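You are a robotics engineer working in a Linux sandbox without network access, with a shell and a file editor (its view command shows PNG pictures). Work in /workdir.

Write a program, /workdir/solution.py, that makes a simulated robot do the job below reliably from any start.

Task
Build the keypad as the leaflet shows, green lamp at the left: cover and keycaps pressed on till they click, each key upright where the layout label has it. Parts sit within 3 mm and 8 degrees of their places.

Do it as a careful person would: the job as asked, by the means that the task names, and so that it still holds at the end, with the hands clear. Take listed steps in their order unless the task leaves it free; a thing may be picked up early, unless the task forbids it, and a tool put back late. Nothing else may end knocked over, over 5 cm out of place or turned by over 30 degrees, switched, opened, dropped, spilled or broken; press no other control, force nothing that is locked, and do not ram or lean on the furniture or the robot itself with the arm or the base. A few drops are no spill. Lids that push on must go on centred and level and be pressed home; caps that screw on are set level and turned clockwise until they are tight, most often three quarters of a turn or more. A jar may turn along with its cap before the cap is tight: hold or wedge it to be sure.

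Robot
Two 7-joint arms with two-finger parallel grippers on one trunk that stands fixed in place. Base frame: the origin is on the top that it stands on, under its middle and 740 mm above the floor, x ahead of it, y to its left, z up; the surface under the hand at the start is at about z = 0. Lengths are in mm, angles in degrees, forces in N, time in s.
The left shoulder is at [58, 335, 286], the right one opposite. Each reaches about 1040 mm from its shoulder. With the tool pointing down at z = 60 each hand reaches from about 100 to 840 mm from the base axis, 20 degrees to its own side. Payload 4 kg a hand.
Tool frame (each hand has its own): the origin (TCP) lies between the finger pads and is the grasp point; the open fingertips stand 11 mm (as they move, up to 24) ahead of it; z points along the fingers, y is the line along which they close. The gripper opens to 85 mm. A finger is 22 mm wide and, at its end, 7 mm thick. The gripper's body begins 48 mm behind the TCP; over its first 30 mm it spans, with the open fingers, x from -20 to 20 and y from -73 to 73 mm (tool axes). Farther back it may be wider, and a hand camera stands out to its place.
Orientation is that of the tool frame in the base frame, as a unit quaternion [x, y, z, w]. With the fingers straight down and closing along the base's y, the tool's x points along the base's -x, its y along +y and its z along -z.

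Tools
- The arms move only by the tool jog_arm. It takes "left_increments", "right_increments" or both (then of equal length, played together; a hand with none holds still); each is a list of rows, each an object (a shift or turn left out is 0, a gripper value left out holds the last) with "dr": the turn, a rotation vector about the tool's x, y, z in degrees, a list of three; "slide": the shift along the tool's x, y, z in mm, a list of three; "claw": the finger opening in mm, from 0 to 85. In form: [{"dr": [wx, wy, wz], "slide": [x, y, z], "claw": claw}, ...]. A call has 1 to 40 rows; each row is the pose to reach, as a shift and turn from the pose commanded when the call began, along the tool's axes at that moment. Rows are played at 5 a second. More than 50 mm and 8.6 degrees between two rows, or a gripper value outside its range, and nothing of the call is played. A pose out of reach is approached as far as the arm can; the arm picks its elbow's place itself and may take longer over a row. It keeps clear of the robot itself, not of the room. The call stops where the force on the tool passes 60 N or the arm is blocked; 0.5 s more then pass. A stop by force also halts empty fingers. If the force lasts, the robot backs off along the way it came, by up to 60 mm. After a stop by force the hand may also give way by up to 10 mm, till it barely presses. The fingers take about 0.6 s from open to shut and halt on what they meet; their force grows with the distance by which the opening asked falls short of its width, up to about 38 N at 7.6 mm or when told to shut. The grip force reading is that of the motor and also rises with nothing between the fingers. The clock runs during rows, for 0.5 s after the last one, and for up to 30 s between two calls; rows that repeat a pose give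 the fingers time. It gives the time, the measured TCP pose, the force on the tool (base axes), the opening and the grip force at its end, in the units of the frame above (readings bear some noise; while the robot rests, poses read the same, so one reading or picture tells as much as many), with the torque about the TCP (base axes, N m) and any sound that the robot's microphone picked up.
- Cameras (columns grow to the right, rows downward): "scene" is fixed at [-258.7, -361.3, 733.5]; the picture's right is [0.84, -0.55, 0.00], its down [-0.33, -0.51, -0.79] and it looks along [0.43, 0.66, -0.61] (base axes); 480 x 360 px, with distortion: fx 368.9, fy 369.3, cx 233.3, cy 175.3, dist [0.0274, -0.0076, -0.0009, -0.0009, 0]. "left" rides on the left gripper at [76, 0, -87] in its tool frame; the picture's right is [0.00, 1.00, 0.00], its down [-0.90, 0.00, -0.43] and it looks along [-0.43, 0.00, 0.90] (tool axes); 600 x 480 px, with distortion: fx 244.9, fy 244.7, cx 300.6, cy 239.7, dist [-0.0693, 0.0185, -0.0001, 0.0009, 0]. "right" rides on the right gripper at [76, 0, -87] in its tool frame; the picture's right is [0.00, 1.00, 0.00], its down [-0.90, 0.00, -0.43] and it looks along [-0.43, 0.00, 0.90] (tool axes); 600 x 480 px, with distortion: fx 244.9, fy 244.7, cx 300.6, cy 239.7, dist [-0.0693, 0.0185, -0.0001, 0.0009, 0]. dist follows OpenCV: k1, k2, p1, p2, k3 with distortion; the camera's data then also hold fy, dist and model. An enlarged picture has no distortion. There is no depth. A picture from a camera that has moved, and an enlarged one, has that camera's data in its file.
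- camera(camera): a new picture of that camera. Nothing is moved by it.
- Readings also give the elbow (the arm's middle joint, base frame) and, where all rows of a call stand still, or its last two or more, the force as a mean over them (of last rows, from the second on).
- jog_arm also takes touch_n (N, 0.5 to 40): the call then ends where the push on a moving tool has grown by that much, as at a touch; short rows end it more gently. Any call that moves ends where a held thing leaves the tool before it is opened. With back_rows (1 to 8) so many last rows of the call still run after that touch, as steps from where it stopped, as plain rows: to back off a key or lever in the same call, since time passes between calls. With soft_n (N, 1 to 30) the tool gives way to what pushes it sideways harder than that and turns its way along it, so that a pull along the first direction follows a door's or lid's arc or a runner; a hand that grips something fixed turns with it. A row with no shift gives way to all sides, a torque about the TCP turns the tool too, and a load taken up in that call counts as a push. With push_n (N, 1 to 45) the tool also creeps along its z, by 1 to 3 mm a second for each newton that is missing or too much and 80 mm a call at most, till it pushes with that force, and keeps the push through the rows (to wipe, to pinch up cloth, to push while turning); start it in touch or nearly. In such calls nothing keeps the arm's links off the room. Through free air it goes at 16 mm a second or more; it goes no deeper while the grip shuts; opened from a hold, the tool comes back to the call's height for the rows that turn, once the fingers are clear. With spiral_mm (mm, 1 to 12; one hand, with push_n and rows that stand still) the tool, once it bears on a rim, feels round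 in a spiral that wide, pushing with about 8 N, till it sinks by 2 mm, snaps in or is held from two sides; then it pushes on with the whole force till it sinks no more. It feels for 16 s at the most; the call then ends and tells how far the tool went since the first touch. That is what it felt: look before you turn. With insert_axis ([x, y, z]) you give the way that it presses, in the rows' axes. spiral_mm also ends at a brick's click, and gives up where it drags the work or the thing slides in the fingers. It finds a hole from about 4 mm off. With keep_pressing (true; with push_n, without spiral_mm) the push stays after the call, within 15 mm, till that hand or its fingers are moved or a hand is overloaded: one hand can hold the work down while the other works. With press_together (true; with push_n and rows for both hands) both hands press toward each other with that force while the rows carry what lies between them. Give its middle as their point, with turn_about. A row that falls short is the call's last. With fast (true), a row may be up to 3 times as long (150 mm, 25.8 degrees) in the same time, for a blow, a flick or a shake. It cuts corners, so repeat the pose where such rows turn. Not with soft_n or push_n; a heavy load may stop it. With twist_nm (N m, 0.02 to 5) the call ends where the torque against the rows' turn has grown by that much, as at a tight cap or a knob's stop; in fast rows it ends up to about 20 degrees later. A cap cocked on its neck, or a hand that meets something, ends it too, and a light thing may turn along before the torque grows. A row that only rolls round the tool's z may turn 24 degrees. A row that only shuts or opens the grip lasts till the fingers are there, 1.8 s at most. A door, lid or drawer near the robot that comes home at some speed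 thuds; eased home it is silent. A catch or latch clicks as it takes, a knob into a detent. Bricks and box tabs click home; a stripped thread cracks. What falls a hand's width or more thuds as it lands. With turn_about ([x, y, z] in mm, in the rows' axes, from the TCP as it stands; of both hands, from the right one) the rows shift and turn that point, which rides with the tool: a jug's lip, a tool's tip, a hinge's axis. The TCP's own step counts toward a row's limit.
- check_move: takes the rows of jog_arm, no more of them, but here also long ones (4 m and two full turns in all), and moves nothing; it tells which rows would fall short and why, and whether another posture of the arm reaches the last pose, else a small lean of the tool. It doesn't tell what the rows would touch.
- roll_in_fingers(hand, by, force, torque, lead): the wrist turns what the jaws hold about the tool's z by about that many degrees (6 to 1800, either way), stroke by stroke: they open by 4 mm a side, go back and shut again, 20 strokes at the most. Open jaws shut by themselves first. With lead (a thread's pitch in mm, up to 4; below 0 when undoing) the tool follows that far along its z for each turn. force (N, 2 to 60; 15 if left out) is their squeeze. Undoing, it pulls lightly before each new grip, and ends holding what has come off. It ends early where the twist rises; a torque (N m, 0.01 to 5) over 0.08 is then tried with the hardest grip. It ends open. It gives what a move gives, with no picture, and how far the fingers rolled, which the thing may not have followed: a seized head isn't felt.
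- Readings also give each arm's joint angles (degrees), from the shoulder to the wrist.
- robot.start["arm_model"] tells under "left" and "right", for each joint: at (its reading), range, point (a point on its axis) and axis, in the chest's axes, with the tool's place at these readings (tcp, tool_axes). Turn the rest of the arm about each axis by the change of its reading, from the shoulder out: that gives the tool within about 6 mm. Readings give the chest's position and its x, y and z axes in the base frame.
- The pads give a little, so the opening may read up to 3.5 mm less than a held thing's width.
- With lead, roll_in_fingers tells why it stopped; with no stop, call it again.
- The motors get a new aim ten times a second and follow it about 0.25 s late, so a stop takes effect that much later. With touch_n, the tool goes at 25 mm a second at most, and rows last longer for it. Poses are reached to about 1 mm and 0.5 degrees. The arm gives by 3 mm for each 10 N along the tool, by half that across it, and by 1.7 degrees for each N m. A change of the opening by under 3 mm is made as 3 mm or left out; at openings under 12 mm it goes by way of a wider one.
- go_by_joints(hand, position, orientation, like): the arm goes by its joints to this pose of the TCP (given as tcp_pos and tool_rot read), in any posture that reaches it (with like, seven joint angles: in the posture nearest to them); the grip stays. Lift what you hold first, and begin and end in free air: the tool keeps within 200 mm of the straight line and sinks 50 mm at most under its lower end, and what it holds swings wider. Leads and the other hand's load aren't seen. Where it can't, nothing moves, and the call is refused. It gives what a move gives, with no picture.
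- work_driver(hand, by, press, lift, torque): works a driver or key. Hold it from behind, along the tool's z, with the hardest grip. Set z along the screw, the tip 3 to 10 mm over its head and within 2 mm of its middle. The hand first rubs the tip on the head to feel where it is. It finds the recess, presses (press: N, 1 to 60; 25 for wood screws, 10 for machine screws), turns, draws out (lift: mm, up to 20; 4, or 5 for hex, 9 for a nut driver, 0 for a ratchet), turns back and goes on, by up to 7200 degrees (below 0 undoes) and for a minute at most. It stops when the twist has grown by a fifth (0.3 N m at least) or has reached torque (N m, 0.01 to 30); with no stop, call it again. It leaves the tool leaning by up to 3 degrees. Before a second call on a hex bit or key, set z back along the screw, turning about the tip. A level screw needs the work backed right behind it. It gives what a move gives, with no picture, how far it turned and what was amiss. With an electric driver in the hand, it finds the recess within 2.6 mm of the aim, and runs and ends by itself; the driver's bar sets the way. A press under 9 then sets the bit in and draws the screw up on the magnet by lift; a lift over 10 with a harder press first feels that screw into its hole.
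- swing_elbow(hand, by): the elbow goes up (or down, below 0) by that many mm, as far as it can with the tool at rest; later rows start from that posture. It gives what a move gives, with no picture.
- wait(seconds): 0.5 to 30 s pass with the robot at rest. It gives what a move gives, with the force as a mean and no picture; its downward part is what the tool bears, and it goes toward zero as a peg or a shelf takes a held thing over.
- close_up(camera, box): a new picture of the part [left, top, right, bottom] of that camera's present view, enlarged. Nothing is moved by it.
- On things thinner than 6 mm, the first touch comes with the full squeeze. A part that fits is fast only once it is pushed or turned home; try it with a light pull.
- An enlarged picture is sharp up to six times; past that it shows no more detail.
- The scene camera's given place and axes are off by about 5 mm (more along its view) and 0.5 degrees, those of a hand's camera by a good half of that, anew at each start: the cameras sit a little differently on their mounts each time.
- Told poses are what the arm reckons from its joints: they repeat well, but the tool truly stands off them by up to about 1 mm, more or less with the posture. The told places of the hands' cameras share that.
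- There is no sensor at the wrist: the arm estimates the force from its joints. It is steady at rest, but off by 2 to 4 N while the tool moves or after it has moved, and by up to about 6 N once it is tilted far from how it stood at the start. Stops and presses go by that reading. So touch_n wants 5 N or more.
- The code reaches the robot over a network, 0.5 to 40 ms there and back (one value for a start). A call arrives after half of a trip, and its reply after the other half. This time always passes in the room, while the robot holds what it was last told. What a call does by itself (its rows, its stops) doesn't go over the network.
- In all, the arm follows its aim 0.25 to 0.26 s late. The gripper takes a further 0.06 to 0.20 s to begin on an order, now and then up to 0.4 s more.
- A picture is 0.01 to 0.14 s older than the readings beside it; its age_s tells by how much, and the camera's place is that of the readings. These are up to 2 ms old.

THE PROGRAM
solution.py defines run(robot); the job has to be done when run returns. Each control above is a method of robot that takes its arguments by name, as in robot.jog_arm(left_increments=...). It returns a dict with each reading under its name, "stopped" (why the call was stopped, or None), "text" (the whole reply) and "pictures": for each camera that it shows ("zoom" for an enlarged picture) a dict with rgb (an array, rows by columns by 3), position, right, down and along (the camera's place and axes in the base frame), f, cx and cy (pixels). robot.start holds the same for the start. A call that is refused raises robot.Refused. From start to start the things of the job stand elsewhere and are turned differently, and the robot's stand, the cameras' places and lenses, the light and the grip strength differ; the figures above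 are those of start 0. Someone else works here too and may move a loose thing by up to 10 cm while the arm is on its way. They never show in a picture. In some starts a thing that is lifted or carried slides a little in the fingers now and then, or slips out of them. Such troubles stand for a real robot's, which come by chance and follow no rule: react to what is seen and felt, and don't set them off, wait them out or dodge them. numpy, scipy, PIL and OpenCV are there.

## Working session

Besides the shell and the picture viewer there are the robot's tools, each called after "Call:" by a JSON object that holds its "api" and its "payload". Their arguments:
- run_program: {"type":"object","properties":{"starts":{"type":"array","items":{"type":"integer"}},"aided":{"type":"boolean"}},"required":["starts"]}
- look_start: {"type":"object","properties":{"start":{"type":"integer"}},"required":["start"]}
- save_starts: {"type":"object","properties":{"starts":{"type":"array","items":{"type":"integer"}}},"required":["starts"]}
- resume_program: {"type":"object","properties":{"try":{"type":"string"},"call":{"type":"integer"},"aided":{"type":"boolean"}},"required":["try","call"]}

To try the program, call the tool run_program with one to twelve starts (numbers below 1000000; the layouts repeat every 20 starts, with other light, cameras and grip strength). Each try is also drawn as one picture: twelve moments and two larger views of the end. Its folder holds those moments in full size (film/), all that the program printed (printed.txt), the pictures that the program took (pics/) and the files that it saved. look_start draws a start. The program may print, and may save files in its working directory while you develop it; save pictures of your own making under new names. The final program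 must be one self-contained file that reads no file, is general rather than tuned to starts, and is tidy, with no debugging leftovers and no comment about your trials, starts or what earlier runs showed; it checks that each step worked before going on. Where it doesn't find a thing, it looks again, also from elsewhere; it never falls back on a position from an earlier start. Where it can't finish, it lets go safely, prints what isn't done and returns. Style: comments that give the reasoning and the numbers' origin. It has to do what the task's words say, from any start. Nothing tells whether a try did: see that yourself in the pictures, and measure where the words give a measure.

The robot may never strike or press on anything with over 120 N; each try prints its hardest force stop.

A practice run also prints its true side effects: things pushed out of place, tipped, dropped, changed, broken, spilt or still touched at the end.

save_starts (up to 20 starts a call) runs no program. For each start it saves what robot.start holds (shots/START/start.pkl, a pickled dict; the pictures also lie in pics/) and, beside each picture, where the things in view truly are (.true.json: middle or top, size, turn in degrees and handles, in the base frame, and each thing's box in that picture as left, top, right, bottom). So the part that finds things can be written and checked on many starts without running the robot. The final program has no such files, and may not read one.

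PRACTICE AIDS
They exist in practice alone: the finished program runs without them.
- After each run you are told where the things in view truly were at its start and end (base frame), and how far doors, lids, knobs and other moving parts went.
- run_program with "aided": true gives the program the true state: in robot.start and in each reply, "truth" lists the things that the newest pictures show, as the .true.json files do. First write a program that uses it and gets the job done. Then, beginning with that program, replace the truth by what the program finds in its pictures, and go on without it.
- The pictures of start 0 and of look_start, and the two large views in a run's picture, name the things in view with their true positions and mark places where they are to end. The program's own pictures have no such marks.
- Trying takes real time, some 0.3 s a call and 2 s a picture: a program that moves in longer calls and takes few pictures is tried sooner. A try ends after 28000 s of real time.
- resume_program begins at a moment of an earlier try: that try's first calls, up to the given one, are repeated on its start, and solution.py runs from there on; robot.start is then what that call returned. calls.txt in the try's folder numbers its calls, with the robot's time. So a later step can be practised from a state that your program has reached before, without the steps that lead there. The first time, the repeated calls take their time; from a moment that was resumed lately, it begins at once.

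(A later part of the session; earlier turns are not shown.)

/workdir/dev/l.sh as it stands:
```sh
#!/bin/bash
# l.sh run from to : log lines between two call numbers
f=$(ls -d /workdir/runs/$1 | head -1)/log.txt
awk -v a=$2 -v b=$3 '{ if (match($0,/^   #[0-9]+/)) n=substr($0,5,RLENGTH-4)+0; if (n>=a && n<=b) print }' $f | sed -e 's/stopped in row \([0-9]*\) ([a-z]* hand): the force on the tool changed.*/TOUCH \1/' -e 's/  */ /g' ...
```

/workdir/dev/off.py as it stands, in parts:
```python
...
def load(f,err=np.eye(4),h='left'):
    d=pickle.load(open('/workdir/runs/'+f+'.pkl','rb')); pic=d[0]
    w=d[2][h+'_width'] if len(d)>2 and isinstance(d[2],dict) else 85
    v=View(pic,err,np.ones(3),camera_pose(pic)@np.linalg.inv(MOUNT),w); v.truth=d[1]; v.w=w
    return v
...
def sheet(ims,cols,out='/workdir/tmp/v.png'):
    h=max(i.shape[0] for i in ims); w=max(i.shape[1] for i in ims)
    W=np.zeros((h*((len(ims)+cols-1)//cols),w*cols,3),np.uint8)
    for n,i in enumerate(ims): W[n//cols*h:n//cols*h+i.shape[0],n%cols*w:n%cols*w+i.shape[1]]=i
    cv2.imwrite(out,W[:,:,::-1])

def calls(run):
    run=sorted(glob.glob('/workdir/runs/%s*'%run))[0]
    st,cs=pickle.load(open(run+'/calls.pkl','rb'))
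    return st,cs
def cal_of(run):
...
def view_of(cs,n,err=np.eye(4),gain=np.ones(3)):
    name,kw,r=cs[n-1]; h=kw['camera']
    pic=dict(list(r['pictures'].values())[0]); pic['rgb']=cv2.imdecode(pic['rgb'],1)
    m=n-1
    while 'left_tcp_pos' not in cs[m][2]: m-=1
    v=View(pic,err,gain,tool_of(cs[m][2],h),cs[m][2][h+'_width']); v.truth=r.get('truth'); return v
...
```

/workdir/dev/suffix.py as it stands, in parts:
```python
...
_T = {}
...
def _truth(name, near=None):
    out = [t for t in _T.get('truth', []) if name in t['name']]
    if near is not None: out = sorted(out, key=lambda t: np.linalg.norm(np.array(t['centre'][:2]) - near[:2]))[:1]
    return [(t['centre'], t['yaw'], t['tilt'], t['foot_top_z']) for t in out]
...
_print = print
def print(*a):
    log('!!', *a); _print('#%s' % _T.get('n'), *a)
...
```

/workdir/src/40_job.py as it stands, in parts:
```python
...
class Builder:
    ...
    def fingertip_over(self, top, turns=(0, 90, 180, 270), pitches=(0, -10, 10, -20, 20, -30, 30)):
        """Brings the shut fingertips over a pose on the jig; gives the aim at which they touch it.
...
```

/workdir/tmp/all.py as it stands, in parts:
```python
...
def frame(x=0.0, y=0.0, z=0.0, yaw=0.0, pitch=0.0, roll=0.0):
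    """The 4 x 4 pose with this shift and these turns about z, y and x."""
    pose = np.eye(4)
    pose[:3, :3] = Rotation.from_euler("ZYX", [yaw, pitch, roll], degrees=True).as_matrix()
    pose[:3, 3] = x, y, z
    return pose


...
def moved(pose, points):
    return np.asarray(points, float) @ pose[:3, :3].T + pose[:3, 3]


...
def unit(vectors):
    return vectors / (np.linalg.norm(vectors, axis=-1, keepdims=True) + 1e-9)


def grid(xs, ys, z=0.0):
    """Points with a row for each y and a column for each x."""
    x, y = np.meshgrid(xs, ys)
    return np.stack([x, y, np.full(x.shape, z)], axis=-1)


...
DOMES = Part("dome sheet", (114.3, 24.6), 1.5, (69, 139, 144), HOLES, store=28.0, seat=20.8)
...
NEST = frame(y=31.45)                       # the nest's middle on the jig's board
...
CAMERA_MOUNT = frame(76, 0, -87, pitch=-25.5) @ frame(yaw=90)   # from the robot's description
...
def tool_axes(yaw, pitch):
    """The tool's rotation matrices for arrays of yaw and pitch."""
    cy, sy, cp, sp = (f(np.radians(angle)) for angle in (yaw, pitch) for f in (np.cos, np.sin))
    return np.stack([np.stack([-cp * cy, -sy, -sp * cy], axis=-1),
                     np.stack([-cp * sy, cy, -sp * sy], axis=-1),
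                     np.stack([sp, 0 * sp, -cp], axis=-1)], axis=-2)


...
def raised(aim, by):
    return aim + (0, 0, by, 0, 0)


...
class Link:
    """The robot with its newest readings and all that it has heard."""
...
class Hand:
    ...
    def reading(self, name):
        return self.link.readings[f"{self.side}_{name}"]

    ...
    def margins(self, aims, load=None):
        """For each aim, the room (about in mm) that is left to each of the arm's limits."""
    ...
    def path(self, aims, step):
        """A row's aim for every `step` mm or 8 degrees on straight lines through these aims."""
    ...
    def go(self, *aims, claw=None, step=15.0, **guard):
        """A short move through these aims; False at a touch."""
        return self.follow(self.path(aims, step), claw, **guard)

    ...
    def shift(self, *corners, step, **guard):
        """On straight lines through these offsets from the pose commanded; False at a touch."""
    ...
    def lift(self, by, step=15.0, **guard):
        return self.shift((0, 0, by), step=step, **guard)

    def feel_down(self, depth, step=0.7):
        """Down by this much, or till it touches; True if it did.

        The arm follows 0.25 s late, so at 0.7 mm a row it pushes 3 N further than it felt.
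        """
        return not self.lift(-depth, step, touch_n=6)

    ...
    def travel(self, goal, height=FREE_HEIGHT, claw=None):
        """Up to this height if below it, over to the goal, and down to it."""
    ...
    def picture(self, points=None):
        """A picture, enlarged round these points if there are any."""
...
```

```bash
cd /workdir && cat dev/off.py; cat tmp/h7.py; dev/l.sh 053_start37 185 262 200
```

```text
"""offline helpers"""
import sys,pickle,time,numpy as np,cv2,glob,types
np.set_printoptions(suppress=True,precision=2,linewidth=220)
S=types.ModuleType('S'); sys.modules['S']=S
exec(compile(''.join(open(f).read() for f in sorted(glob.glob('/workdir/src/*.py'))),'/workdir/tmp/all.py','exec'),S.__dict__)
open('/workdir/tmp/all.py','w').write(''.join(open(f).read() for f in sorted(glob.glob('/workdir/src/*.py'))))
from S import *
def tool_of(r,h):
    T=np.eye(4); T[:3,:3]=Rotation.from_quat(r[h+'_tool_rot']).as_matrix(); T[:3,3]=r[h+'_tcp_pos']; return T
MOUNT=np.eye(4); MOUNT[:3,:3]=np.c_[[0,1.,0],[-.9026,0,-.4305],[-.4305,0,.9026]]; MOUNT[:3,3]=[76,0,-87]
def load(f,err=np.eye(4),h='left'):
    d=pickle.load(open('/workdir/runs/'+f+'.pkl','rb')); pic=d[0]
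    w=d[2][h+'_width'] if len(d)>2 and isinstance(d[2],dict) else 85
    v=View(pic,err,np.ones(3),camera_pose(pic)@np.linalg.inv(MOUNT),w); v.truth=d[1]; v.w=w
    return v
def draw(v,items,k=1):
    im=cv2.resize(np.clip(v.rgb,0,255).astype(np.uint8),None,fx=k,fy=k,interpolation=cv2.INTER_CUBIC)
    for pose,pts in items:
        if pose is None: continue
        P=moved(pose,pts[:,:3]); sh=v.shows(P)
        for p,s in zip(v.pixels(P),sh):
            if np.abs(p).max()<5000: cv2.circle(im,(int((p[0]+.5)*k),int((p[1]+.5)*k)),1,(255,0,255) if s else (255,255,0),-1)
    return im
def sheet(ims,cols,out='/workdir/tmp/v.png'):
    h=max(i.shape[0] for i in ims); w=max(i.shape[1] for i in ims)
    W=np.zeros((h*((len(ims)+cols-1)//cols),w*cols,3),np.uint8)
    for n,i in enumerate(ims): W[n//cols*h:n//cols*h+i.shape[0],n%cols*w:n%cols*w+i.shape[1]]=i
    cv2.imwrite(out,W[:,:,::-1])

def calls(run):
    run=sorted(glob.glob('/workdir/runs/%s*'%run))[0]
    st,cs=pickle.load(open(run+'/calls.pkl','rb'))
    return st,cs
def cal_of(run):
    run=sorted(glob.glob('/workdir/runs/%s*'%run))[0]
    import re
    out=[]
    for l in open(run+'/log.txt'):
        if l.startswith('  calibrate'):
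            a=[[float(x) for x in g.split()] for g in re.findall(r'\[([^\]]*)\]',l)]
            out.append((frame(*a[0]),frame(*a[1])@np.linalg.inv(NEST)))
    return out
def view_of(cs,n,err=np.eye(4),gain=np.ones(3)):
    name,kw,r=cs[n-1]; h=kw['camera']
    pic=dict(list(r['pictures'].values())[0]); pic['rgb']=cv2.imdecode(pic['rgb'],1)
    m=n-1
    while 'left_tcp_pos' not in cs[m][2]: m-=1
    v=View(pic,err,gain,tool_of(cs[m][2],h),cs[m][2][h+'_width']); v.truth=r.get('truth'); return v
def pic_view(run,name,err=np.eye(4),w=70.4):
    import json
    run=sorted(glob.glob('/workdir/runs/%s*'%run))[0]
    pic=json.load(open(run+'/pics/'+name+'.json')); pic['rgb']=cv2.imread(run+'/pics/'+name+'.png')[:,:,::-1]
    return View(pic,err,np.ones(3),camera_pose(pic)@np.linalg.inv(MOUNT),w)
def why(view,part,guess,spread,reach,width=1.0):
    placing=lambda x,_: guess@frame(*x[:6])@np.diag([1,width+x[6],1,1])
    outline,rim=part.outline,0.
    if part in SHEETS:
        outline=np.vstack([outline]+[hole(x,y,part.top,HOLE_RADIUS) for x,y,_ in HOLES]); rim=3.2*width
    x,points,on=fit([view],[(outline,part.top,rim)],placing,[*spread,0.1*(width<1)],reach)
    sides=[on[points[:,3+a]*s>.99] for a in (0,1) for s in (1,-1)]
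    p=placing(x,view)
    print(x,[(len(s),int(s.sum())) for s in sides],face_colour(view,part,p),'like %.2f'%likeness(face_colour(view,part,p),part.colour),'marks %.2f'%mark_contrast(view,part,p))
    im=np.clip(view.rgb,0,255).astype(np.uint8).copy()
    for q,o in zip(view.pixels(moved(p,points[:,:3])),on): cv2.circle(im,(int(q[0]+.5),int(q[1]+.5)),1,(0,255,0) if o else (255,0,0),-1)
    return im
import sys,re; sys.path.insert(0,'/workdir/dev')
from off import *
r='046_start27'
st,cs=calls(r); cal=cal_of(r); print([numbers(c[0]) for c in cal])
ims=[]
for n in (123,132,139,136):
    v=view_of(cs,n,cal[-1][0]); ims.append(np.clip(v.rgb,0,255).astype(np.uint8))
sheet(ims,2)
 #185 t=298.1 l 9 [ 324.8 391. 67.5 -179.77 -0.11] F [-0.3, 0.4, -0.4] w 0.0 34.4 j [-10, 23, 5, 137, -6, 20, 19] heard: pop
 #186 t=299.6 l 5 [ 281.1 388. 108.8 -179.77 -2.75] F [1.7, -0.7, 0.3] w 85.1 0.1 j [-8, 13, 7, 139, -2, 31, 17] 
 #187 close_up [59, 0, 541, 386]
 measure cover 8 [324.82 388.01 21.02 -90.08 0.07 1.01] ('vs guess', array([ 0.04, -0.39, 0.15, -0.07, -0.1 , 0.14])) [([325.0, 388.0, 29.0], -90.0, 0, [21.0, 37.0])]
 measure cover 8 [324.83 388.03 21.03 -90.07 0.05 1.05] ('vs guess', array([-0.02, 0.01, 0.01, 0.01, -0.02, 0.04])) [([325.0, 388.0, 29.0], -90.0, 0, [21.0, 37.0])]
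 #188 t=302.2 l 8 [ 302.7 410.7 99.3 -135.11 -11.21] F [0.8, 0.6, -0.8] w 63.2 0.1 j [-11, 22, 16, 129, -14, 41, -6] 
 #189 t=304.4 l 8 [324.1 432.6 69.9 -89.96 -19.95] F [0.6, -0.9, 0.5] w 63.2 0.1 j [-24, 31, 20, 127, -37, 44, -17] 
 #190 close_up [106, 47, 502, 364]
 measure cover 5 [325.43 388. 21.44 -90.09 -0.05 0.83] ('vs guess', array([ 0.03, 0.61, 0.4 , -0.02, -0.11, -0.22])) [([325.0, 388.0, 29.0], -90.0, 0, [21.0, 37.0])]
 #191 t=306.9 l 10 [325.2 433.4 46.2 -90.05 -20.03] F [-0.1, 0.1, 0.3] w 63.2 0.0 j [-26, 35, 17, 128, -40, 40, -13] 
 #192 t=308.1 l 2 [325.2 433.4 46.3 -89.88 -20.11] F [0.0, 0.1, 0.7] w 56.0 43.0 j [-26, 35, 17, 128, -40, 40, -13] 
 #193 t=309.6 l 5 [325.1 433.5 58.3 -90.05 -20.03] F [-0.7, 0.0, -0.7] w 56.0 42.4 j [-25, 33, 18, 127, -38, 42, -15] 
 #194 t=310.9 l 4 [325.1 434. 64.9 -90.17 -20.28] F [-0.4, 0.5, -0.2] w 56.0 41.8 j [-24, 32, 19, 127, -37, 44, -16] 
 #195 close_up [44, 0, 560, 413]
 measure cover 6 [325.36 388.3 39.7 -90.3 -0.31 -0.34] ('vs guess', array([ 0.22, 0.42, -0.48, -0.13, -0.03, -0.29])) [([325.0, 389.0, 48.0], -90.0, 0, [39.0, 56.0])]
 sight_jig [ 0.25 -0.18 0.1 0.01]
 #196 t=311.9 l 2 [325. 433.4 55.8 -89.64 -19.78] F [-0.2, 0.7, 0.1] w 56.0 42.2 j [-25, 33, 18, 128, -39, 42, -14] 
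 #197 close_up [49, 0, 556, 405]
 measure cover 6 [325.51 388.02 30.54 -89.78 0.24 0.03] ('vs guess', array([-0.09, -0.28, 0.34, -0.02, 0.04, 0.13])) [([325.0, 388.0, 39.0], -90.0, 0, [30.0, 47.0])]
 sight_jig [ 0.09 -0.1 -0.04 -0.07]
 #198 t=312.9 l 2 [325. 433.4 54.6 -90.19 -20.2 ] F [0.0, 0.3, -0.2] w 56.0 42.8 j [-25, 34, 18, 127, -39, 42, -14] 
 #199 t=313.9 l 2 [325. 433.4 55.4 -90.19 -20.2 ] F [0.0, 0.1, -0.8] w 56.0 42.7 j [-25, 33, 18, 127, -39, 42, -14] 
 #200 t=314.8 l 2 [324.5 432.3 55.3 -89.64 -19.78] F [0.7, 0.6, -0.9] w 56.0 42.3 j [-25, 33, 18, 128, -39, 41, -14] 
 #201 t=315.7 l 2 [325. 433.3 55.1 -90.09 -20.11] F [-0.1, 0.5, -0.8] w 56.0 42.0 j [-25, 33, 18, 127, -39, 42, -14] 
 #202 t=319.4 l 16 [324.8 433.6 46.2 -90.16 -20.2 ] F [0.0, 0.0, 1.8] w 56.0 41.8 j [-26, 35, 17, 128, -40, 41, -13] 
 #203 t=320.6 l 2 [324.9 433.6 44.2 -90.14 -19.87] F [0.9, -0.1, -1.3] w 64.0 0.0 j [-25, 35, 18, 127, -40, 40, -13] 
 #204 t=322.1 l 5 [325. 433.6 59.5 -90.14 -19.87] F [-0.1, 0.0, -1.4] w 64.3 0.1 j [-24, 33, 19, 127, -38, 43, -16] 
 #205 t=323.9 l 6 [324.8 389.1 67.3 -89.84 0. ] F [0.7, 0.3, -0.2] w 0.0 34.0 j [7, 24, 25, 138, -27, 22, -49] 
 #206 t=325.0 l 3 [325.2 387.1 57.3 -89.84 -0. ] F [0.0, -0.2, 0.5] w 0.0 34.2 j [5, 26, 22, 138, -29, 20, -47] 
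 #207 t=327.8 l 11 [325.8 387.1 54.4 -89.84 -0.08] F [-2.3, -0.6, 18.6] w 0.0 33.4 j [4, 26, 21, 139, -30, 19, -46] 
 #208 t=329.1 l 4 [325.9 387. 54. -89.84 -0.08] F [-3.9, -0.6, 27.9] w 0.0 32.9 j [4, 26, 21, 139, -30, 19, -46] heard: snap
 #209 t=331.4 l 9 [325.5 387.5 67.2 -89.84 -0. ] F [-0.5, -0.2, 0.1] w 0.0 34.1 j [7, 24, 25, 138, -27, 22, -49] heard: pop
 #210 t=332.5 l 3 [325.4 388.5 57. -90.4 0. ] F [-0.2, -0.1, 1.0] w 0.0 34.7 j [4, 26, 22, 138, -29, 20, -46] 
 #211 t=335.4 l 12 [326.5 388.1 54.5 -90.4 0. ] F [-3.6, 0.5, 19.7] w 0.0 32.9 j [4, 26, 22, 138, -30, 19, -46] 
 #212 t=336.7 l 4 [326.6 388.1 54.1 -90.4 0. ] F [-4.6, 0.6, 29.0] w 0.0 33.1 j [4, 26, 21, 138, -30, 19, -46] heard: snap
 #213 t=339.1 l 9 [327.6 388.6 67.1 -90.4 0. ] F [0.4, -0.6, 0.7] w 0.0 34.5 j [7, 24, 25, 138, -27, 22, -48] heard: pop
 #214 t=340.2 l 3 [324.9 388.2 57.4 -90. 0.16] F [0.9, -0.2, 0.1] w 0.0 34.6 j [5, 26, 22, 138, -29, 20, -47] 
 #215 t=343.1 l 12 [324.7 388.6 54.8 -89.92 -0. ] F [-0.1, -1.0, 17.8] w 0.0 33.2 j [4, 26, 21, 139, -30, 19, -46] 
 #216 t=344.4 l 4 [324.9 388.6 54.3 -89.84 -0. ] F [-1.5, -1.2, 26.9] w 0.0 32.9 j [3, 26, 21, 139, -30, 18, -45] heard: snap
 #217 t=346.7 l 9 [323. 387.8 66.9 -90. 0. ] F [-0.3, 0.8, -0.8] w 0.0 34.9 j [7, 24, 25, 138, -27, 22, -48] heard: pop
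 #218 t=347.9 l 3 [325.6 388.8 57.7 -90. 0. ] F [-0.1, -1.4, 0.0] w 0.0 35.2 j [5, 26, 23, 138, -29, 20, -47] 
 #219 t=350.8 l 12 [326.5 387.3 54.5 -89.92 0.08] F [-1.7, 1.5, 18.2] w 0.0 33.1 j [4, 26, 22, 138, -30, 19, -46] 
 #220 t=352.1 l 4 [326.6 387.4 54.1 -89.84 0.08] F [-2.7, 1.4, 24.9] w 0.0 33.1 j [4, 26, 22, 138, -30, 19, -46] heard: snap
 #221 t=354.4 l 9 [326. 386.4 67.2 -90. 0. ] F [0.2, -0.2, 0.3] w 0.0 35.3 j [7, 24, 25, 138, -27, 22, -49] heard: pop
 #222 t=355.5 l 3 [324.6 388.1 57.4 -90. 0.16] F [0.5, -0.1, 0.4] w 0.0 34.4 j [5, 26, 23, 138, -29, 20, -46] 
 #223 t=358.5 l 12 [325.1 389.5 54.4 -89.84 -0.08] F [-0.8, -1.7, 17.8] w 0.0 32.3 j [3, 26, 21, 139, -30, 19, -45] 
 #224 t=359.8 l 4 [325.1 389.5 54. -89.84 -0.08] F [-2.0, -2.2, 26.4] w 0.0 32.8 j [3, 26, 21, 139, -31, 19, -45] heard: snap
 #225 t=362.1 l 9 [325. 389.5 67.7 -90. 0. ] F [0.6, -1.0, 0.2] w 0.0 35.4 j [7, 24, 25, 138, -27, 22, -48] heard: pop
 #226 t=363.2 l 3 [325.6 388.5 57.1 -90. 0.16] F [0.2, -0.2, 1.2] w 0.0 33.8 j [5, 26, 23, 138, -29, 20, -46] 
 #227 t=366.4 l 13 [326.4 388.4 54.5 -89.92 0. ] F [-3.9, -0.9, 20.6] w 0.0 33.0 j [4, 26, 22, 138, -30, 20, -46] 
 #228 t=367.7 l 4 [326.4 388.3 54.1 -89.92 0. ] F [-6.8, 0.4, 30.5] w 0.0 33.1 j [4, 27, 22, 138, -30, 20, -46] heard: snap
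 #229 t=370.0 l 9 [328.2 388.9 67.2 -90. 0. ] F [-0.2, -1.4, -0.2] w 0.0 34.3 j [7, 24, 25, 137, -27, 23, -48] heard: pop
 #230 t=371.1 l 3 [324.9 388.2 57. -90. 0.16] F [0.4, -0.3, 0.3] w 0.0 35.0 j [5, 26, 23, 138, -30, 20, -46] 
 #231 t=374.2 l 13 [324.1 388.5 54.6 -89.84 -0. ] F [1.7, -2.1, 17.3] w 0.0 33.0 j [3, 26, 21, 139, -31, 18, -45] 
 #232 t=375.5 l 4 [324.2 388.6 54.1 -89.84 -0.16] F [0.5, -2.6, 26.2] w 0.0 32.9 j [3, 26, 21, 139, -31, 18, -45] heard: snap
 #233 t=377.9 l 9 [322.4 388.3 67.3 -90. 0. ] F [0.5, -0.5, -1.1] w 0.0 34.8 j [7, 24, 25, 138, -27, 22, -48] heard: pop
 #234 t=379.0 l 3 [325. 388.1 57.3 -90. 0.16] F [0.3, -0.1, -0.7] w 0.0 34.4 j [5, 26, 23, 138, -30, 20, -46] 
 #235 t=382.1 l 13 [326.4 386.2 54.4 -89.84 0.24] F [-1.9, 2.9, 17.7] w 0.0 33.3 j [5, 26, 22, 139, -30, 19, -46] 
 #236 t=383.4 l 4 [326.5 386.4 54. -89.84 0.24] F [-3.5, 2.7, 27.0] w 0.0 33.3 j [4, 26, 22, 139, -31, 19, -46] heard: snap
 #237 t=385.7 l 9 [325.5 385.2 67.7 -90. 0. ] F [-0.2, -0.5, -1.4] w 0.0 34.5 j [8, 24, 26, 138, -27, 22, -49] heard: pop
 #238 t=386.9 l 3 [324.7 388.2 56.3 -90. 0.16] F [0.0, 0.2, 0.4] w 0.0 34.9 j [5, 26, 23, 138, -30, 20, -46] 
 #239 t=390.0 l 13 [326.2 389.7 54.5 -90.16 -0.16] F [0.0, -5.0, 20.7] w 0.0 32.8 j [3, 26, 21, 138, -31, 19, -44] 
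 #240 t=391.3 l 4 [326.3 389.7 54.1 -90. -0.16] F [-2.2, -3.9, 27.4] w 0.0 33.3 j [3, 26, 21, 138, -31, 19, -45] heard: snap
 #241 t=393.6 l 9 [325.7 391.1 66.3 -90. 0. ] F [0.7, -0.2, -0.3] w 0.0 34.3 j [6, 24, 25, 138, -28, 22, -47] heard: pop
 #242 t=395.8 l 8 [ 303. 389.4 99.4 -135.08 -1.49] F [1.4, -0.3, -0.2] w 85.1 0.1 j [0, 16, 19, 138, -12, 29, -16] 
 #243 t=397.9 l 8 [ 281.5 387.5 108.5 -180.11 -2.98] F [-0.1, -0.9, 0.3] w 85.1 0.0 j [-6, 13, 9, 139, -3, 31, 18] 
 #244 close_up [59, 0, 539, 384]
 measure cover 8 [325.02 388.28 20.75 -90.04 0.07 0.73] ('vs guess', array([-0.46, 0.03, 0.69, 0.06, 0.07, 0.73])) [([325.0, 388.0, 29.0], -90.0, 0, [21.0, 37.0])]
 measure cover 8 [325.05 388.14 20.78 -90.09 0.19 0.8 ] ('vs guess', array([ 0.14, 0.03, 0.03, -0.05, 0.12, 0.08])) [([325.0, 388.0, 29.0], -90.0, 0, [21.0, 37.0])]
 #245 t=400.1 l 8 [ 302.7 365.1 99.1 -225.29 -11.79] F [-0.3, -0.4, -0.5] w 63.2 0.1 j [4, 20, 3, 133, 12, 36, 34] 
 #246 t=402.2 l 8 [ 324.1 343.3 69.2 -269.52 -20.03] F [0.6, -0.5, 1.1] w 63.2 0.1 j [20, 27, 2, 136, 39, 30, 35] 
 #247 close_up [101, 48, 496, 365]
 measure cover 5 [325.29 388.26 20.93 -90.08 -0.02 0.63] ('vs guess', array([-0.12, 0.24, 0.15, 0.01, -0.21, -0.17])) [([325.0, 388.0, 29.0], -90.0, 0, [21.0, 37.0])]
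 #248 t=404.8 l 10 [ 325.6 342.8 46.2 -270.56 -20.21] F [0.1, -0.3, 1.1] w 63.2 0.1 j [24, 31, 6, 138, 44, 24, 29] 
 #249 t=405.9 l 2 [ 325.6 342.7 46.3 -270.56 -20.21] F [0.1, -0.6, 1.4] w 56.0 42.9 j [24, 31, 6, 138, 44, 24, 29] 
 #250 t=407.5 l 5 [ 325.4 342.9 57.9 -270.56 -20.05] F [0.9, -0.2, -0.7] w 56.0 42.6 j [22, 29, 4, 137, 42, 26, 32] 
 #251 t=408.8 l 4 [ 325.3 342.6 65.4 -269.81 -20.2 ] F [1.4, -0.4, 0.2] w 56.0 42.8 j [21, 28, 2, 136, 40, 29, 34] 
 #252 close_up [45, 0, 559, 410]
 measure cover 6 [324.36 387.88 40.25 -89.15 0. -0.4 ] ('vs guess', array([ 0.27, -0.73, 0.22, 0.66, -0.2 , -0.27])) [([324.0, 388.0, 49.0], -89.0, 1, [40.0, 57.0])]
 sight_jig [ 0.06 -0.01 -0.17 -0.01]
 #253 t=409.8 l 2 [ 326.1 342.9 55.4 -270.89 -20.11] F [0.5, -1.2, -0.6] w 55.7 40.6 j [22, 30, 3, 137, 42, 26, 32] 
 #254 close_up [44, 0, 558, 410]
 measure cover 6 [327.54 387.96 26.12 -91.29 0.59 -0.4 ] ('vs guess', array([ 0.18, 1.53, -4.05, -1.06, 0.68, -0.06])) [([327.0, 388.0, 32.0], -91.0, 1, [22.0, 42.0])]
 sight_jig [ 0.32 -0.24 0.01 -0.03]
 #255 t=410.6 l 2 [ 324.5 342.3 59.4 -269.69 -19.3 ] F [-0.3, -0.6, -1.5] w 45.1 0.0 j [21, 28, 3, 137, 41, 27, 33] stopped in row 2 (left hand): the held thing left the tool; the commanded pose is no
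!! pressing the cover on: stopped in row 2 (left hand): the held thing left the tool; the commanded pose is now the measured one; trying again
 #256 t=411.7 l 2 [ 324.5 342.4 59.4 -269.69 -19.3 ] F [-0.3, -0.6, -1.4] w 64.0 0.1 j [21, 28, 3, 137, 41, 27, 33] 
 #257 t=413.0 l 4 [ 324.1 342. 90.7 -269.72 -19.3 ] F [1.0, -0.3, -0.9] w 64.0 0.0 j [18, 23, -1, 136, 36, 34, 39] 
 #258 t=415.0 l 6 [ 325.3 388.5 66.9 -270.08 0. ] F [0.6, -0.1, 0.5] w 0.0 31.2 j [-29, 25, -21, 136, 24, 22, 78] 
 #259 t=416.1 l 3 [ 325.5 387.8 57. -270.08 0. ] F [0.8, -0.3, 0.5] w 0.0 31.5 j [-27, 27, -18, 137, 26, 19, 76] 
 #260 t=418.8 l 11 [ 325.7 388. 55.5 -270.08 -0. ] F [-2.9, -1.0, 21.1] w 0.0 32.6 j [-27, 27, -18, 137, 26, 19, 76] 
 #261 t=420.1 l 4 [ 326.1 387.8 54.6 -270.08 -0.08] F [-3.8, -1.4, 28.6] w 0.0 32.8 j [-26, 27, -18, 137, 26, 18, 75] 
 #262 t=421.5 l 4 [ 326.1 387.9 54.3 -270.08 -0.16] F [-4.0, -2.6, 35.9] w 0.0 32.7 j [-26, 27, -18, 137, 26, 18, 75] 
```

```bash
cd /workdir && cat > tmp/i1.py <<'E'
import sys,re; sys.path.insert(0,'/workdir/dev')
from off import *
r='053_start37'
st,cs=calls(r); cal=cal_of(r)
ims=[]
for n in (106,116,126):
    v=view_of(cs,n,cal[-1][0]); ims.append(np.clip(v.rgb,0,255).astype(np.uint8))
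    print(n,[(t['name'],t['centre'],t['yaw'],t['tilt'],t['foot_top_z'],t.get('size')) for t in v.truth if 'sheet' in t['name'] or 'plate' in t['name']])
for n in (148,187,244,):
    v=view_of(cs,n,cal[-1][0]); 
    print(n,[(t['name'],t['centre'],t['yaw'],t['tilt'],t['foot_top_z']) for t in v.truth if 'sheet' in t['name'] or 'plate' in t['name']])
v=view_of(cs,195,cal[-1][0]); ims.append(np.clip(v.rgb,0,255).astype(np.uint8))
sheet(ims,2)
E
python3 tmp/i1.py
```

```text
106 [('keypad back plate', [325.0, 381.0, 19.0], -90.0, 0, [12.0, 27.0], [248.0, 56.0, 15.0]), ('keypad circuit sheet', [325.0, 387.0, 20.0], -90.0, 0, [20.0, 21.0], [229.0, 49.0, 1.0]), ('rubber dome sheet', [324.0, 390.0, 28.0], -90.0, 10, [21.0, 35.0], [229.0, 49.0, 6.0])]
116 [('keypad back plate', [325.0, 381.0, 19.0], -90.0, 0, [12.0, 27.0], [248.0, 56.0, 15.0]), ('keypad circuit sheet', [324.0, 387.0, 20.0], -90.0, 0, [20.0, 21.0], [229.0, 49.0, 1.0]), ('rubber dome sheet', [327.0, 387.0, 27.0], -90.0, 2, [21.0, 33.0], [229.0, 49.0, 6.0])]
126 [('keypad back plate', [325.0, 382.0, 19.0], -90.0, 0, [12.0, 27.0], [248.0, 56.0, 15.0]), ('keypad circuit sheet', [324.0, 388.0, 20.0], -90.0, 0, [20.0, 21.0], [229.0, 49.0, 1.0]), ('rubber dome sheet', [325.0, 388.0, 24.0], -90.0, 0, [20.0, 27.0], [229.0, 49.0, 6.0])]
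148 [('keypad back plate', [325.0, 382.0, 19.0], -90.0, 0, [12.0, 27.0]), ('keypad circuit sheet', [324.0, 388.0, 20.0], -90.0, 0, [20.0, 21.0]), ('rubber dome sheet', [325.0, 388.0, 24.0], -90.0, 0, [20.0, 27.0])]
187 [('keypad back plate', [325.0, 382.0, 19.0], -90.0, 0, [12.0, 27.0]), ('keypad circuit sheet', [324.0, 388.0, 20.0], -90.0, 0, [20.0, 21.0]), ('rubber dome sheet', [325.0, 388.0, 24.0], -90.0, 0, [20.0, 27.0])]
244 [('keypad back plate', [325.0, 382.0, 19.0], -90.0, 0, [12.0, 27.0]), ('keypad circuit sheet', [324.0, 388.0, 20.0], -90.0, 0, [20.0, 21.0]), ('rubber dome sheet', [325.0, 388.0, 24.0], -90.0, 0, [20.0, 27.0])]
```

View /workdir/tmp/v.png

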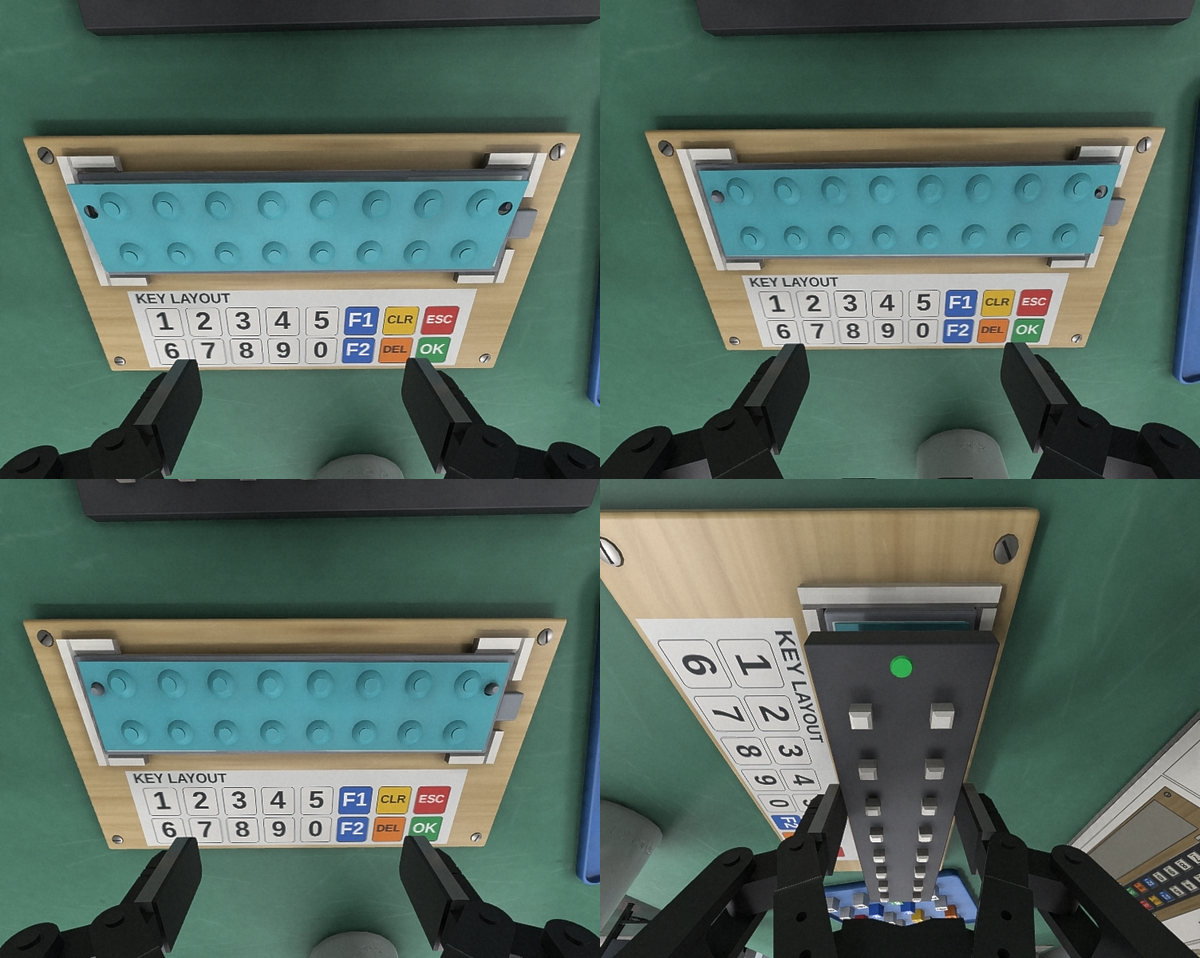

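```bash
cd /workdir && grep calibrate runs/053_start37/log.txt; cat dev/p2.py dev/p3.py dev/build.sh; cat > dev/p4.py <<'E'

def probe(robot):
    link = Link(robot); hand = Hand(link, 'left')
    import re
    hand.mount_error = frame(*ME)
    jig = frame(*JP) @ np.linalg.inv(NEST); hand.leaflet = 480
    N = jig @ NEST
    ims = []
    for (x, y, yaw) in ((-108, 22, 0), (108, 22, 0), (-108, -22, -180), (108, -22, -180)):
        P = moved(N, (x, y, 21))
        pitch = -25
        axes = tool_axes(yaw, pitch)
        sight = unit(np.array([0, -0.35, 1.])) @ CAMERA_MOUNT[:3, :3].T
        eye = P - 175 * axes @ sight
        aim = np.r_[eye - axes @ CAMERA_MOUNT[:3, 3], yaw, pitch]
        _print(aim, hand.margins(aim[None]).min())
        try:
            hand.travel(aim, claw=85)
        except Setback as e:
            _print(e); continue
        v = hand.picture(P + grid([-18, 18], [-18, 18], 0).reshape(-1, 3))
        ims.append(np.clip(v.rgb, 0, 255).astype(np.uint8))
    cv2.imwrite('corners.png', np.hstack(ims)[:, :, ::-1])
E
```

```text
  calibrate [-0.43  2.01 -5.18  0.33 -0.03  0.05] [325.4  387.51   0.   -90.05   0.     0.  ]

def _setup(robot, side, nest):
    b = Builder(robot)
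    b.hand = b.hands[side == 'right']
    b.jig = frame(*nest, 0, -90) @ np.linalg.inv(NEST)
    for h in b.hands: h.leaflet = nest[0] + 155
    b.calibrate()
    return b
def _show(b):
    _offset = b.offset
    def offset(part):
        pose, off = _offset(part); _print('#%d' % _T['n'], part.name, off.round(1), _truth(part.name.split()[0])); return pose, off
    b.offset = offset
def probe(robot):
    y = robot.start['left_tcp_pos'][1]
    b = _setup(robot, *(('right', (275, -62)) if y > 700 else ('left', (325, 388 if y > 360 else 338))))
    _show(b)
    b.places[DOMES] = b.hand.jig @ NEST @ frame(z=DOMES.seat)
    b.persist('dome', lambda: b.lay(DOMES))

def probe(robot):
    side = 'right' if robot.start['left_tcp_pos'][1] > 715 and robot.start['left_tcp_pos'][2] > 280 else 'left'
    robot.camera(camera=side)
    c = _truth('back plate')[0][0]; nest = (c[0], c[1] + 6.3)
    b = Builder(robot)
    b.hand = b.hands[side == 'right']
    b.jig = frame(*nest, 0, -90) @ np.linalg.inv(NEST)
    for h in b.hands: h.leaflet = nest[0] + 155
    b.calibrate()
    _offset = b.offset
    def offset(part):
        pose, off = _offset(part); _print('#%d' % _T['n'], part.name[:4], off.round(1).tolist(), _truth(part.name.split()[0])[0][2:]); return pose, off
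    b.offset = offset
    table = {388: ((4, 0, 0), (0, 4, 0)), 538: ((0, -4, 0), (0, 0, 1.5)), -212: ((0, 0, -1.5), (-3, -3, 0)), -12: ((0, 4, 0), (2, -4, -1)), 238: ((-3, 3, 1), (5, 6, 0))}
    offs = table[min(table, key=lambda y: abs(y - nest[1]))]
    for part, o in zip(SHEETS, offs):
        _print('offset', o)
        b.keypad = NEST @ frame(o[0], o[1], 0, o[2])
        b.carry(part, b.find(part)[0])
        b.keypad = NEST
        b.persist(part.name, lambda: b.lay(part))
#!/bin/bash
# build.sh [final | extra files]
cd /workdir
if [ "$1" = final ]; then cat src/*.py > solution.py; else cat src/*.py dev/suffix.py "$@" > solution.py; fi
python3 -m py_compile solution.py && wc -l solution.py; rm -rf __pycache__
```

```bash
cd /workdir && sed -i '1a ME=(-0.43,2.01,-5.18,0.33,-0.03,0.05); JP=(325.4,387.51,0,-90.05)' dev/p4.py && dev/build.sh dev/p4.py
```

```text
1636 solution.py
```

Call:
{"api": "resume_program", "payload": {"try": "053_start37", "call": 126, "aided": true}}

```text
start 37: the program ran to its end; ended at 216 s after 10 calls; force stops 0; side effects: none; picture: runs/054_start37/film.png
truly, at the start (base frame, mm): keypad back plate middle [123.0, 646.0, 7.0], turned -101.0 degrees; keypad circuit sheet middle [432.0, 680.0, 28.0], turned -91.0 degrees; rubber dome sheet middle [350.0, 684.0, 31.0], turned -89.0 degrees; keypad cover middle [441.0, 368.0, 8.0], turned -89.0 degrees; keycap middle [323.0, -5.0, 12.0], turned -71.0 degrees; keycap middle [279.0, -22.0, 12.0], turned -65.0 degrees; keycap middle [371.0, 14.0, 12.0], turned -67.0 degrees; keycap middle [242.0, 74.0, 12.0], turned -73.0 degrees; keycap middle [417.0, 29.0, 12.0], turned -67.0 degrees; keycap middle [336.0, 106.0, 12.0], turned -64.0 degrees;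 keycap middle [352.0, 59.0, 12.0], turned -67.0 degrees; keycap middle [259.0, 28.0, 12.0], turned -71.0 degrees; keycap middle [271.0, 138.0, 12.0], turned -65.0 degrees; keycap middle [364.0, 172.0, 12.0], turned -67.0 degrees; keycap middle [308.0, 44.0, 12.0], turned -73.0 degrees; keycap middle [226.0, 121.0, 12.0], turned -70.0 degrees
truly, at the end (base frame, mm): keypad back plate middle [325.0, 382.0, 19.0], turned -90.0 degrees; keypad circuit sheet middle [324.0, 388.0, 20.0], turned -90.0 degrees; rubber dome sheet middle [325.0, 388.0, 24.0], turned -90.0 degrees; keypad cover middle [441.0, 368.0, 8.0], turned -89.0 degrees; keycap middle [323.0, -5.0, 12.0], turned -71.0 degrees; keycap middle [279.0, -22.0, 12.0], turned -65.0 degrees; keycap middle [371.0, 14.0, 12.0], turned -67.0 degrees; keycap middle [242.0, 74.0, 12.0], turned -73.0 degrees; keycap middle [417.0, 29.0, 12.0], turned -67.0 degrees; keycap middle [336.0, 106.0, 12.0], turned -64.0 degrees; keycap middle [352.0, 59.0, 12.0], turned -67.0 degrees; keycap middle [259.0, 28.0, 12.0], turned -71.0 degrees; keycap middle [271.0, 138.0, 12.0], turned -65.0 degrees; keycap middle [364.0, 172.0, 12.0], turned -67.0 degrees; keycap middle [308.0, 44.0, 12.0], turned -73.0 degrees; keycap middle [226.0, 121.0, 12.0], turned -70.0 degrees
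[362.46 495.49 123.94   0.   -25.  ] 11.240101059745086
[362.27 279.49 123.94   0.   -25.  ] -316.03964054730454
the left arm fell short of its aim
[ 288.53  495.53  123.94 -180.    -25.  ] 95.18075461885988
[ 288.34  279.53  123.94 -180.    -25.  ] 80.48070252087894
calls 10 real s 16
```

View /workdir/runs/054_start37/corners.png

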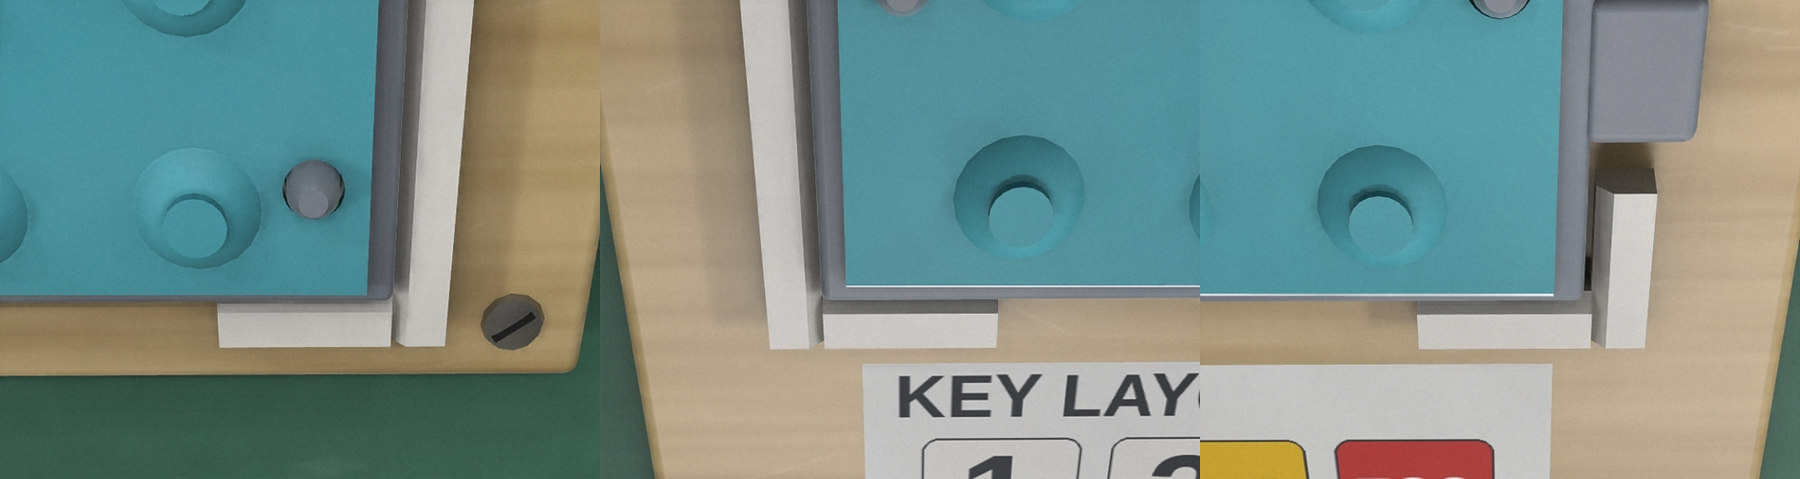

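```bash
cd /workdir && cat > tmp/i2.py <<'E'
import sys,glob,pickle,os
for d in sorted(glob.glob('/workdir/runs/0[2-5]*')):
    if not os.path.exists(d+'/calls.pkl'): continue
    try: st,cs=pickle.load(open(d+'/calls.pkl','rb'))
    except Exception as e: continue
    seq=[]
    for n,(name,kw,r) in enumerate(cs,1):
        for t in r.get('truth') or []:
            if 'dome' in t['name'] and 19<t['foot_top_z'][0]<22.5 and t['foot_top_z'][1]<37:
                z=tuple(int(x) for x in t['foot_top_z'])
                if not seq or seq[-1][1]!=z: seq.append((n,z))
    if seq and (len(seq)>1 or seq[0][1]!=(21,26)): print(d[-11:],seq[:14])
E
python3 tmp/i2.py
```

```text
/027_start0 [(64, (21, 26)), (109, (21, 27)), (110, (21, 26)), (240, (21, 27)), (241, (21, 26))]
028_start10 [(84, (21, 26)), (132, (21, 27)), (134, (21, 26)), (293, (21, 27)), (295, (21, 26))]
028_start11 [(71, (21, 26)), (98, (21, 27)), (99, (21, 26)), (102, (21, 27)), (103, (21, 26)), (109, (21, 27)), (110, (21, 26)), (113, (21, 27)), (114, (21, 26)), (117, (21, 27)), (118, (21, 26)), (124, (21, 28)), (125, (21, 26)), (132, (21, 27))]
/028_start2 [(79, (21, 26)), (125, (21, 27)), (126, (21, 26)), (142, (21, 27)), (143, (21, 26)), (163, (21, 27)), (164, (21, 26))]
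/028_start3 [(69, (21, 35)), (77, (21, 32)), (78, (21, 33)), (85, (20, 30)), (86, (21, 26)), (103, (20, 26)), (104, (21, 26))]
/028_start4 [(78, (21, 29)), (79, (21, 26)), (125, (21, 27)), (126, (21, 26)), (145, (21, 27)), (147, (21, 26)), (167, (21, 27)), (168, (21, 26))]
/028_start5 [(69, (21, 26)), (113, (21, 27)), (114, (21, 26))]
/028_start6 [(81, (21, 26)), (128, (21, 27)), (130, (21, 26)), (147, (21, 27)), (150, (21, 26)), (168, (21, 27)), (169, (21, 26)), (270, (21, 27)), (271, (21, 26))]
/028_start7 [(90, (21, 26)), (136, (21, 27)), (137, (21, 26)), (168, (21, 27)), (169, (21, 26)), (208, (21, 27)), (209, (21, 26))]
/028_start9 [(87, (21, 26)), (132, (21, 27)), (135, (20, 27)), (137, (21, 26)), (140, (21, 27)), (143, (20, 27)), (145, (21, 26)), (148, (21, 27)), (150, (21, 26)), (169, (21, 27)), (170, (21, 26)), (190, (21, 27)), (192, (21, 26)), (269, (21, 27))]
037_start14 [(92, (21, 26)), (148, (21, 27)), (149, (21, 26)), (258, (21, 27)), (260, (21, 26)), (286, (21, 27)), (288, (21, 26))]
038_start13 [(119, (21, 26)), (179, (21, 27)), (182, (21, 26)), (202, (21, 27)), (204, (21, 26)), (327, (21, 27)), (328, (21, 26)), (360, (21, 27)), (361, (21, 26))]
038_start15 [(101, (21, 26)), (221, (21, 27)), (222, (21, 26)), (241, (21, 27)), (244, (21, 26)), (357, (21, 27)), (359, (21, 26))]
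038_start17 [(88, (21, 35)), (112, (21, 26)), (267, (21, 27)), (271, (21, 26)), (320, (21, 27)), (323, (21, 26)), (362, (21, 27)), (363, (21, 26))]
038_start18 [(227, (20, 34)), (306, (21, 26))]
038_start25 [(85, (21, 26)), (152, (21, 27)), (153, (21, 26)), (190, (21, 27)), (193, (21, 26)), (213, (21, 27)), (216, (21, 26)), (243, (21, 27)), (245, (21, 26)), (288, (21, 27)), (289, (21, 26)), (296, (21, 27)), (297, (21, 26)), (302, (21, 27))]
038_start27 [(117, (21, 26)), (201, (21, 32)), (202, (21, 26)), (208, (21, 27)), (209, (21, 26))]
038_start28 [(97, (21, 32)), (98, (21, 26)), (137, (21, 27)), (138, (21, 26)), (167, (21, 28)), (168, (21, 26)), (174, (21, 28)), (175, (21, 26)), (193, (21, 28)), (194, (21, 26)), (197, (21, 28)), (198, (21, 26)), (204, (21, 28)), (205, (21, 26))]
038_start29 [(99, (21, 26)), (121, (21, 27)), (122, (21, 26)), (182, (21, 27)), (184, (21, 26)), (204, (21, 27)), (205, (21, 26)), (306, (21, 27)), (309, (21, 26)), (328, (21, 27)), (330, (21, 26))]
038_start31 [(128, (21, 35)), (143, (21, 26)), (172, (21, 27)), (173, (21, 26)), (204, (21, 27)), (207, (20, 27)), (209, (21, 26)), (212, (21, 27)), (215, (20, 27)), (217, (21, 26)), (220, (21, 27)), (221, (20, 27)), (224, (21, 26)), (231, (21, 27))]
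044_start19 [(96, (21, 35)), (107, (21, 26)), (163, (21, 27)), (164, (21, 26)), (193, (21, 27)), (194, (21, 26)), (335, (21, 27)), (336, (21, 26)), (427, (21, 27)), (428, (21, 26))]
044_start28 [(99, (21, 26)), (160, (21, 27)), (161, (21, 26))]
045_start17 [(135, (21, 30)), (136, (21, 26)), (341, (21, 27)), (342, (21, 26))]
045_start18 [(104, (21, 26)), (187, (21, 28)), (188, (21, 26)), (213, (21, 31)), (214, (21, 26)), (280, (21, 27)), (281, (21, 26))]
045_start22 [(103, (21, 32)), (104, (21, 26)), (125, (21, 27)), (126, (21, 26)), (154, (21, 27)), (155, (21, 26))]
045_start23 [(112, (21, 26)), (177, (21, 31)), (178, (21, 26)), (335, (21, 27)), (336, (21, 26))]
045_start27 [(181, (21, 33)), (182, (21, 26))]
045_start31 [(106, (21, 26)), (127, (21, 27)), (128, (21, 26)), (135, (21, 27)), (136, (21, 26)), (138, (21, 27)), (139, (21, 26)), (296, (21, 27)), (297, (21, 26))]
045_start34 [(98, (21, 26)), (155, (21, 27)), (156, (21, 26))]
045_start47 [(126, (21, 26)), (191, (21, 27)), (192, (21, 26))]
046_start16 [(133, (21, 26)), (176, (21, 27)), (177, (21, 26)), (205, (21, 27)), (208, (21, 26)), (243, (21, 27)), (245, (21, 26))]
046_start17 [(105, (21, 26)), (187, (21, 27)), (188, (21, 26)), (204, (21, 27)), (205, (21, 26)), (379, (21, 27)), (380, (21, 26))]
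046_start34 [(97, (21, 26)), (118, (21, 27)), (119, (21, 26)), (300, (21, 27)), (301, (21, 26))]
046_start45 [(100, (21, 26)), (420, (21, 27)), (422, (21, 26))]
046_start49 [(133, (21, 26)), (161, (21, 27)), (164, (21, 28)), (165, (21, 26)), (167, (21, 27)), (171, (21, 26)), (173, (21, 28)), (178, (21, 26)), (180, (21, 28)), (185, (21, 26)), (192, (21, 27)), (193, (21, 26)), (228, (21, 27)), (229, (21, 26))]
047_start18 [(1, (20, 34)), (36, (21, 26))]
048_start27 [(34, (21, 32)), (35, (21, 26))]
050_start49 [(84, (21, 31)), (85, (21, 26))]
051_start45 [(105, (21, 34)), (117, (21, 33)), (118, (21, 26))]
052_start34 [(119, (21, 35)), (132, (21, 26))]
053_start20 [(112, (21, 26)), (144, (21, 27)), (145, (21, 26)), (177, (21, 27)), (178, (21, 26)), (324, (21, 27)), (325, (21, 26))]
053_start21 [(93, (21, 26)), (294, (21, 27)), (295, (21, 26)), (329, (21, 27)), (330, (21, 26)), (366, (21, 27))]
053_start24 [(145, (21, 26)), (175, (21, 27)), (176, (21, 26)), (367, (21, 27)), (370, (21, 26))]
053_start26 [(101, (21, 26)), (259, (21, 27)), (260, (21, 26))]
053_start30 [(115, (21, 26)), (145, (21, 27)), (146, (21, 26))]
053_start32 [(117, (21, 26)), (305, (21, 27)), (306, (21, 26))]
053_start33 [(125, (21, 26)), (160, (21, 27)), (164, (21, 26)), (175, (21, 28)), (179, (21, 26)), (185, (21, 27)), (186, (21, 26)), (191, (21, 28)), (192, (21, 26)), (196, (21, 27)), (197, (21, 26)), (208, (21, 27)), (209, (21, 26)), (262, (21, 27))]
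053_start37 [(102, (21, 35)), (114, (21, 33)), (122, (21, 32)), (124, (20, 27)), (152, (21, 26)), (153, (20, 27)), (156, (21, 26)), (157, (20, 27)), (160, (21, 26)), (161, (20, 27)), (164, (21, 26)), (165, (20, 27)), (168, (21, 26)), (169, (20, 27))]
053_start38 [(97, (21, 31)), (98, (21, 26)), (216, (21, 27)), (219, (21, 26)), (352, (21, 27)), (353, (21, 26))]
053_start39 [(97, (21, 26)), (126, (21, 27)), (130, (21, 26)), (349, (21, 27)), (350, (21, 26))]
053_start43 [(112, (21, 26)), (311, (21, 27)), (312, (21, 26))]
054_start37 [(1, (20, 27))]
```

```bash
cd /workdir && cat > dev/p4.py <<'E'

ME=(-0.43,2.01,-5.18,0.33,-0.03,0.05); JP=(325.4,387.51,0,-90.05)
def probe(robot):
    b = Builder(robot); hand = b.hand
    hand.mount_error = frame(*ME)
    b.jig = hand.jig = frame(*JP) @ np.linalg.inv(NEST); hand.leaflet = 480
    hand.picture()
    def st(tag): _print(_T['n'], tag, hand.aim[:3], hand.reading('force'), _truth('dome'), _truth('circuit'))
    for x in (-81, 0, 81):
      for way in ((0, 3), (0, -3), (3, 0), (-3, 0)):
        top = b.keypad @ frame(x, 0, DOMES.seat + DOMES.top)
        aim = b.fingertip_over(top, (0, 180) if way[1] else (90, 270), [0])
        hand.go(raised(aim, 6)); hand.feel_down(9); st('touch')
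        w = hand.jig[:3, :3] @ (*way, 0)
        hand.shift((0, 0, 0), (0, 0, 0), w, step=0.4, push_n=5); st('drag %s %s' % (x, way))
        hand.lift(15, step=5); st('up')
        if _truth('dome')[0][3] == [21, 26]: return
E
dev/build.sh dev/p4.py
```

```text
1629 solution.py
```

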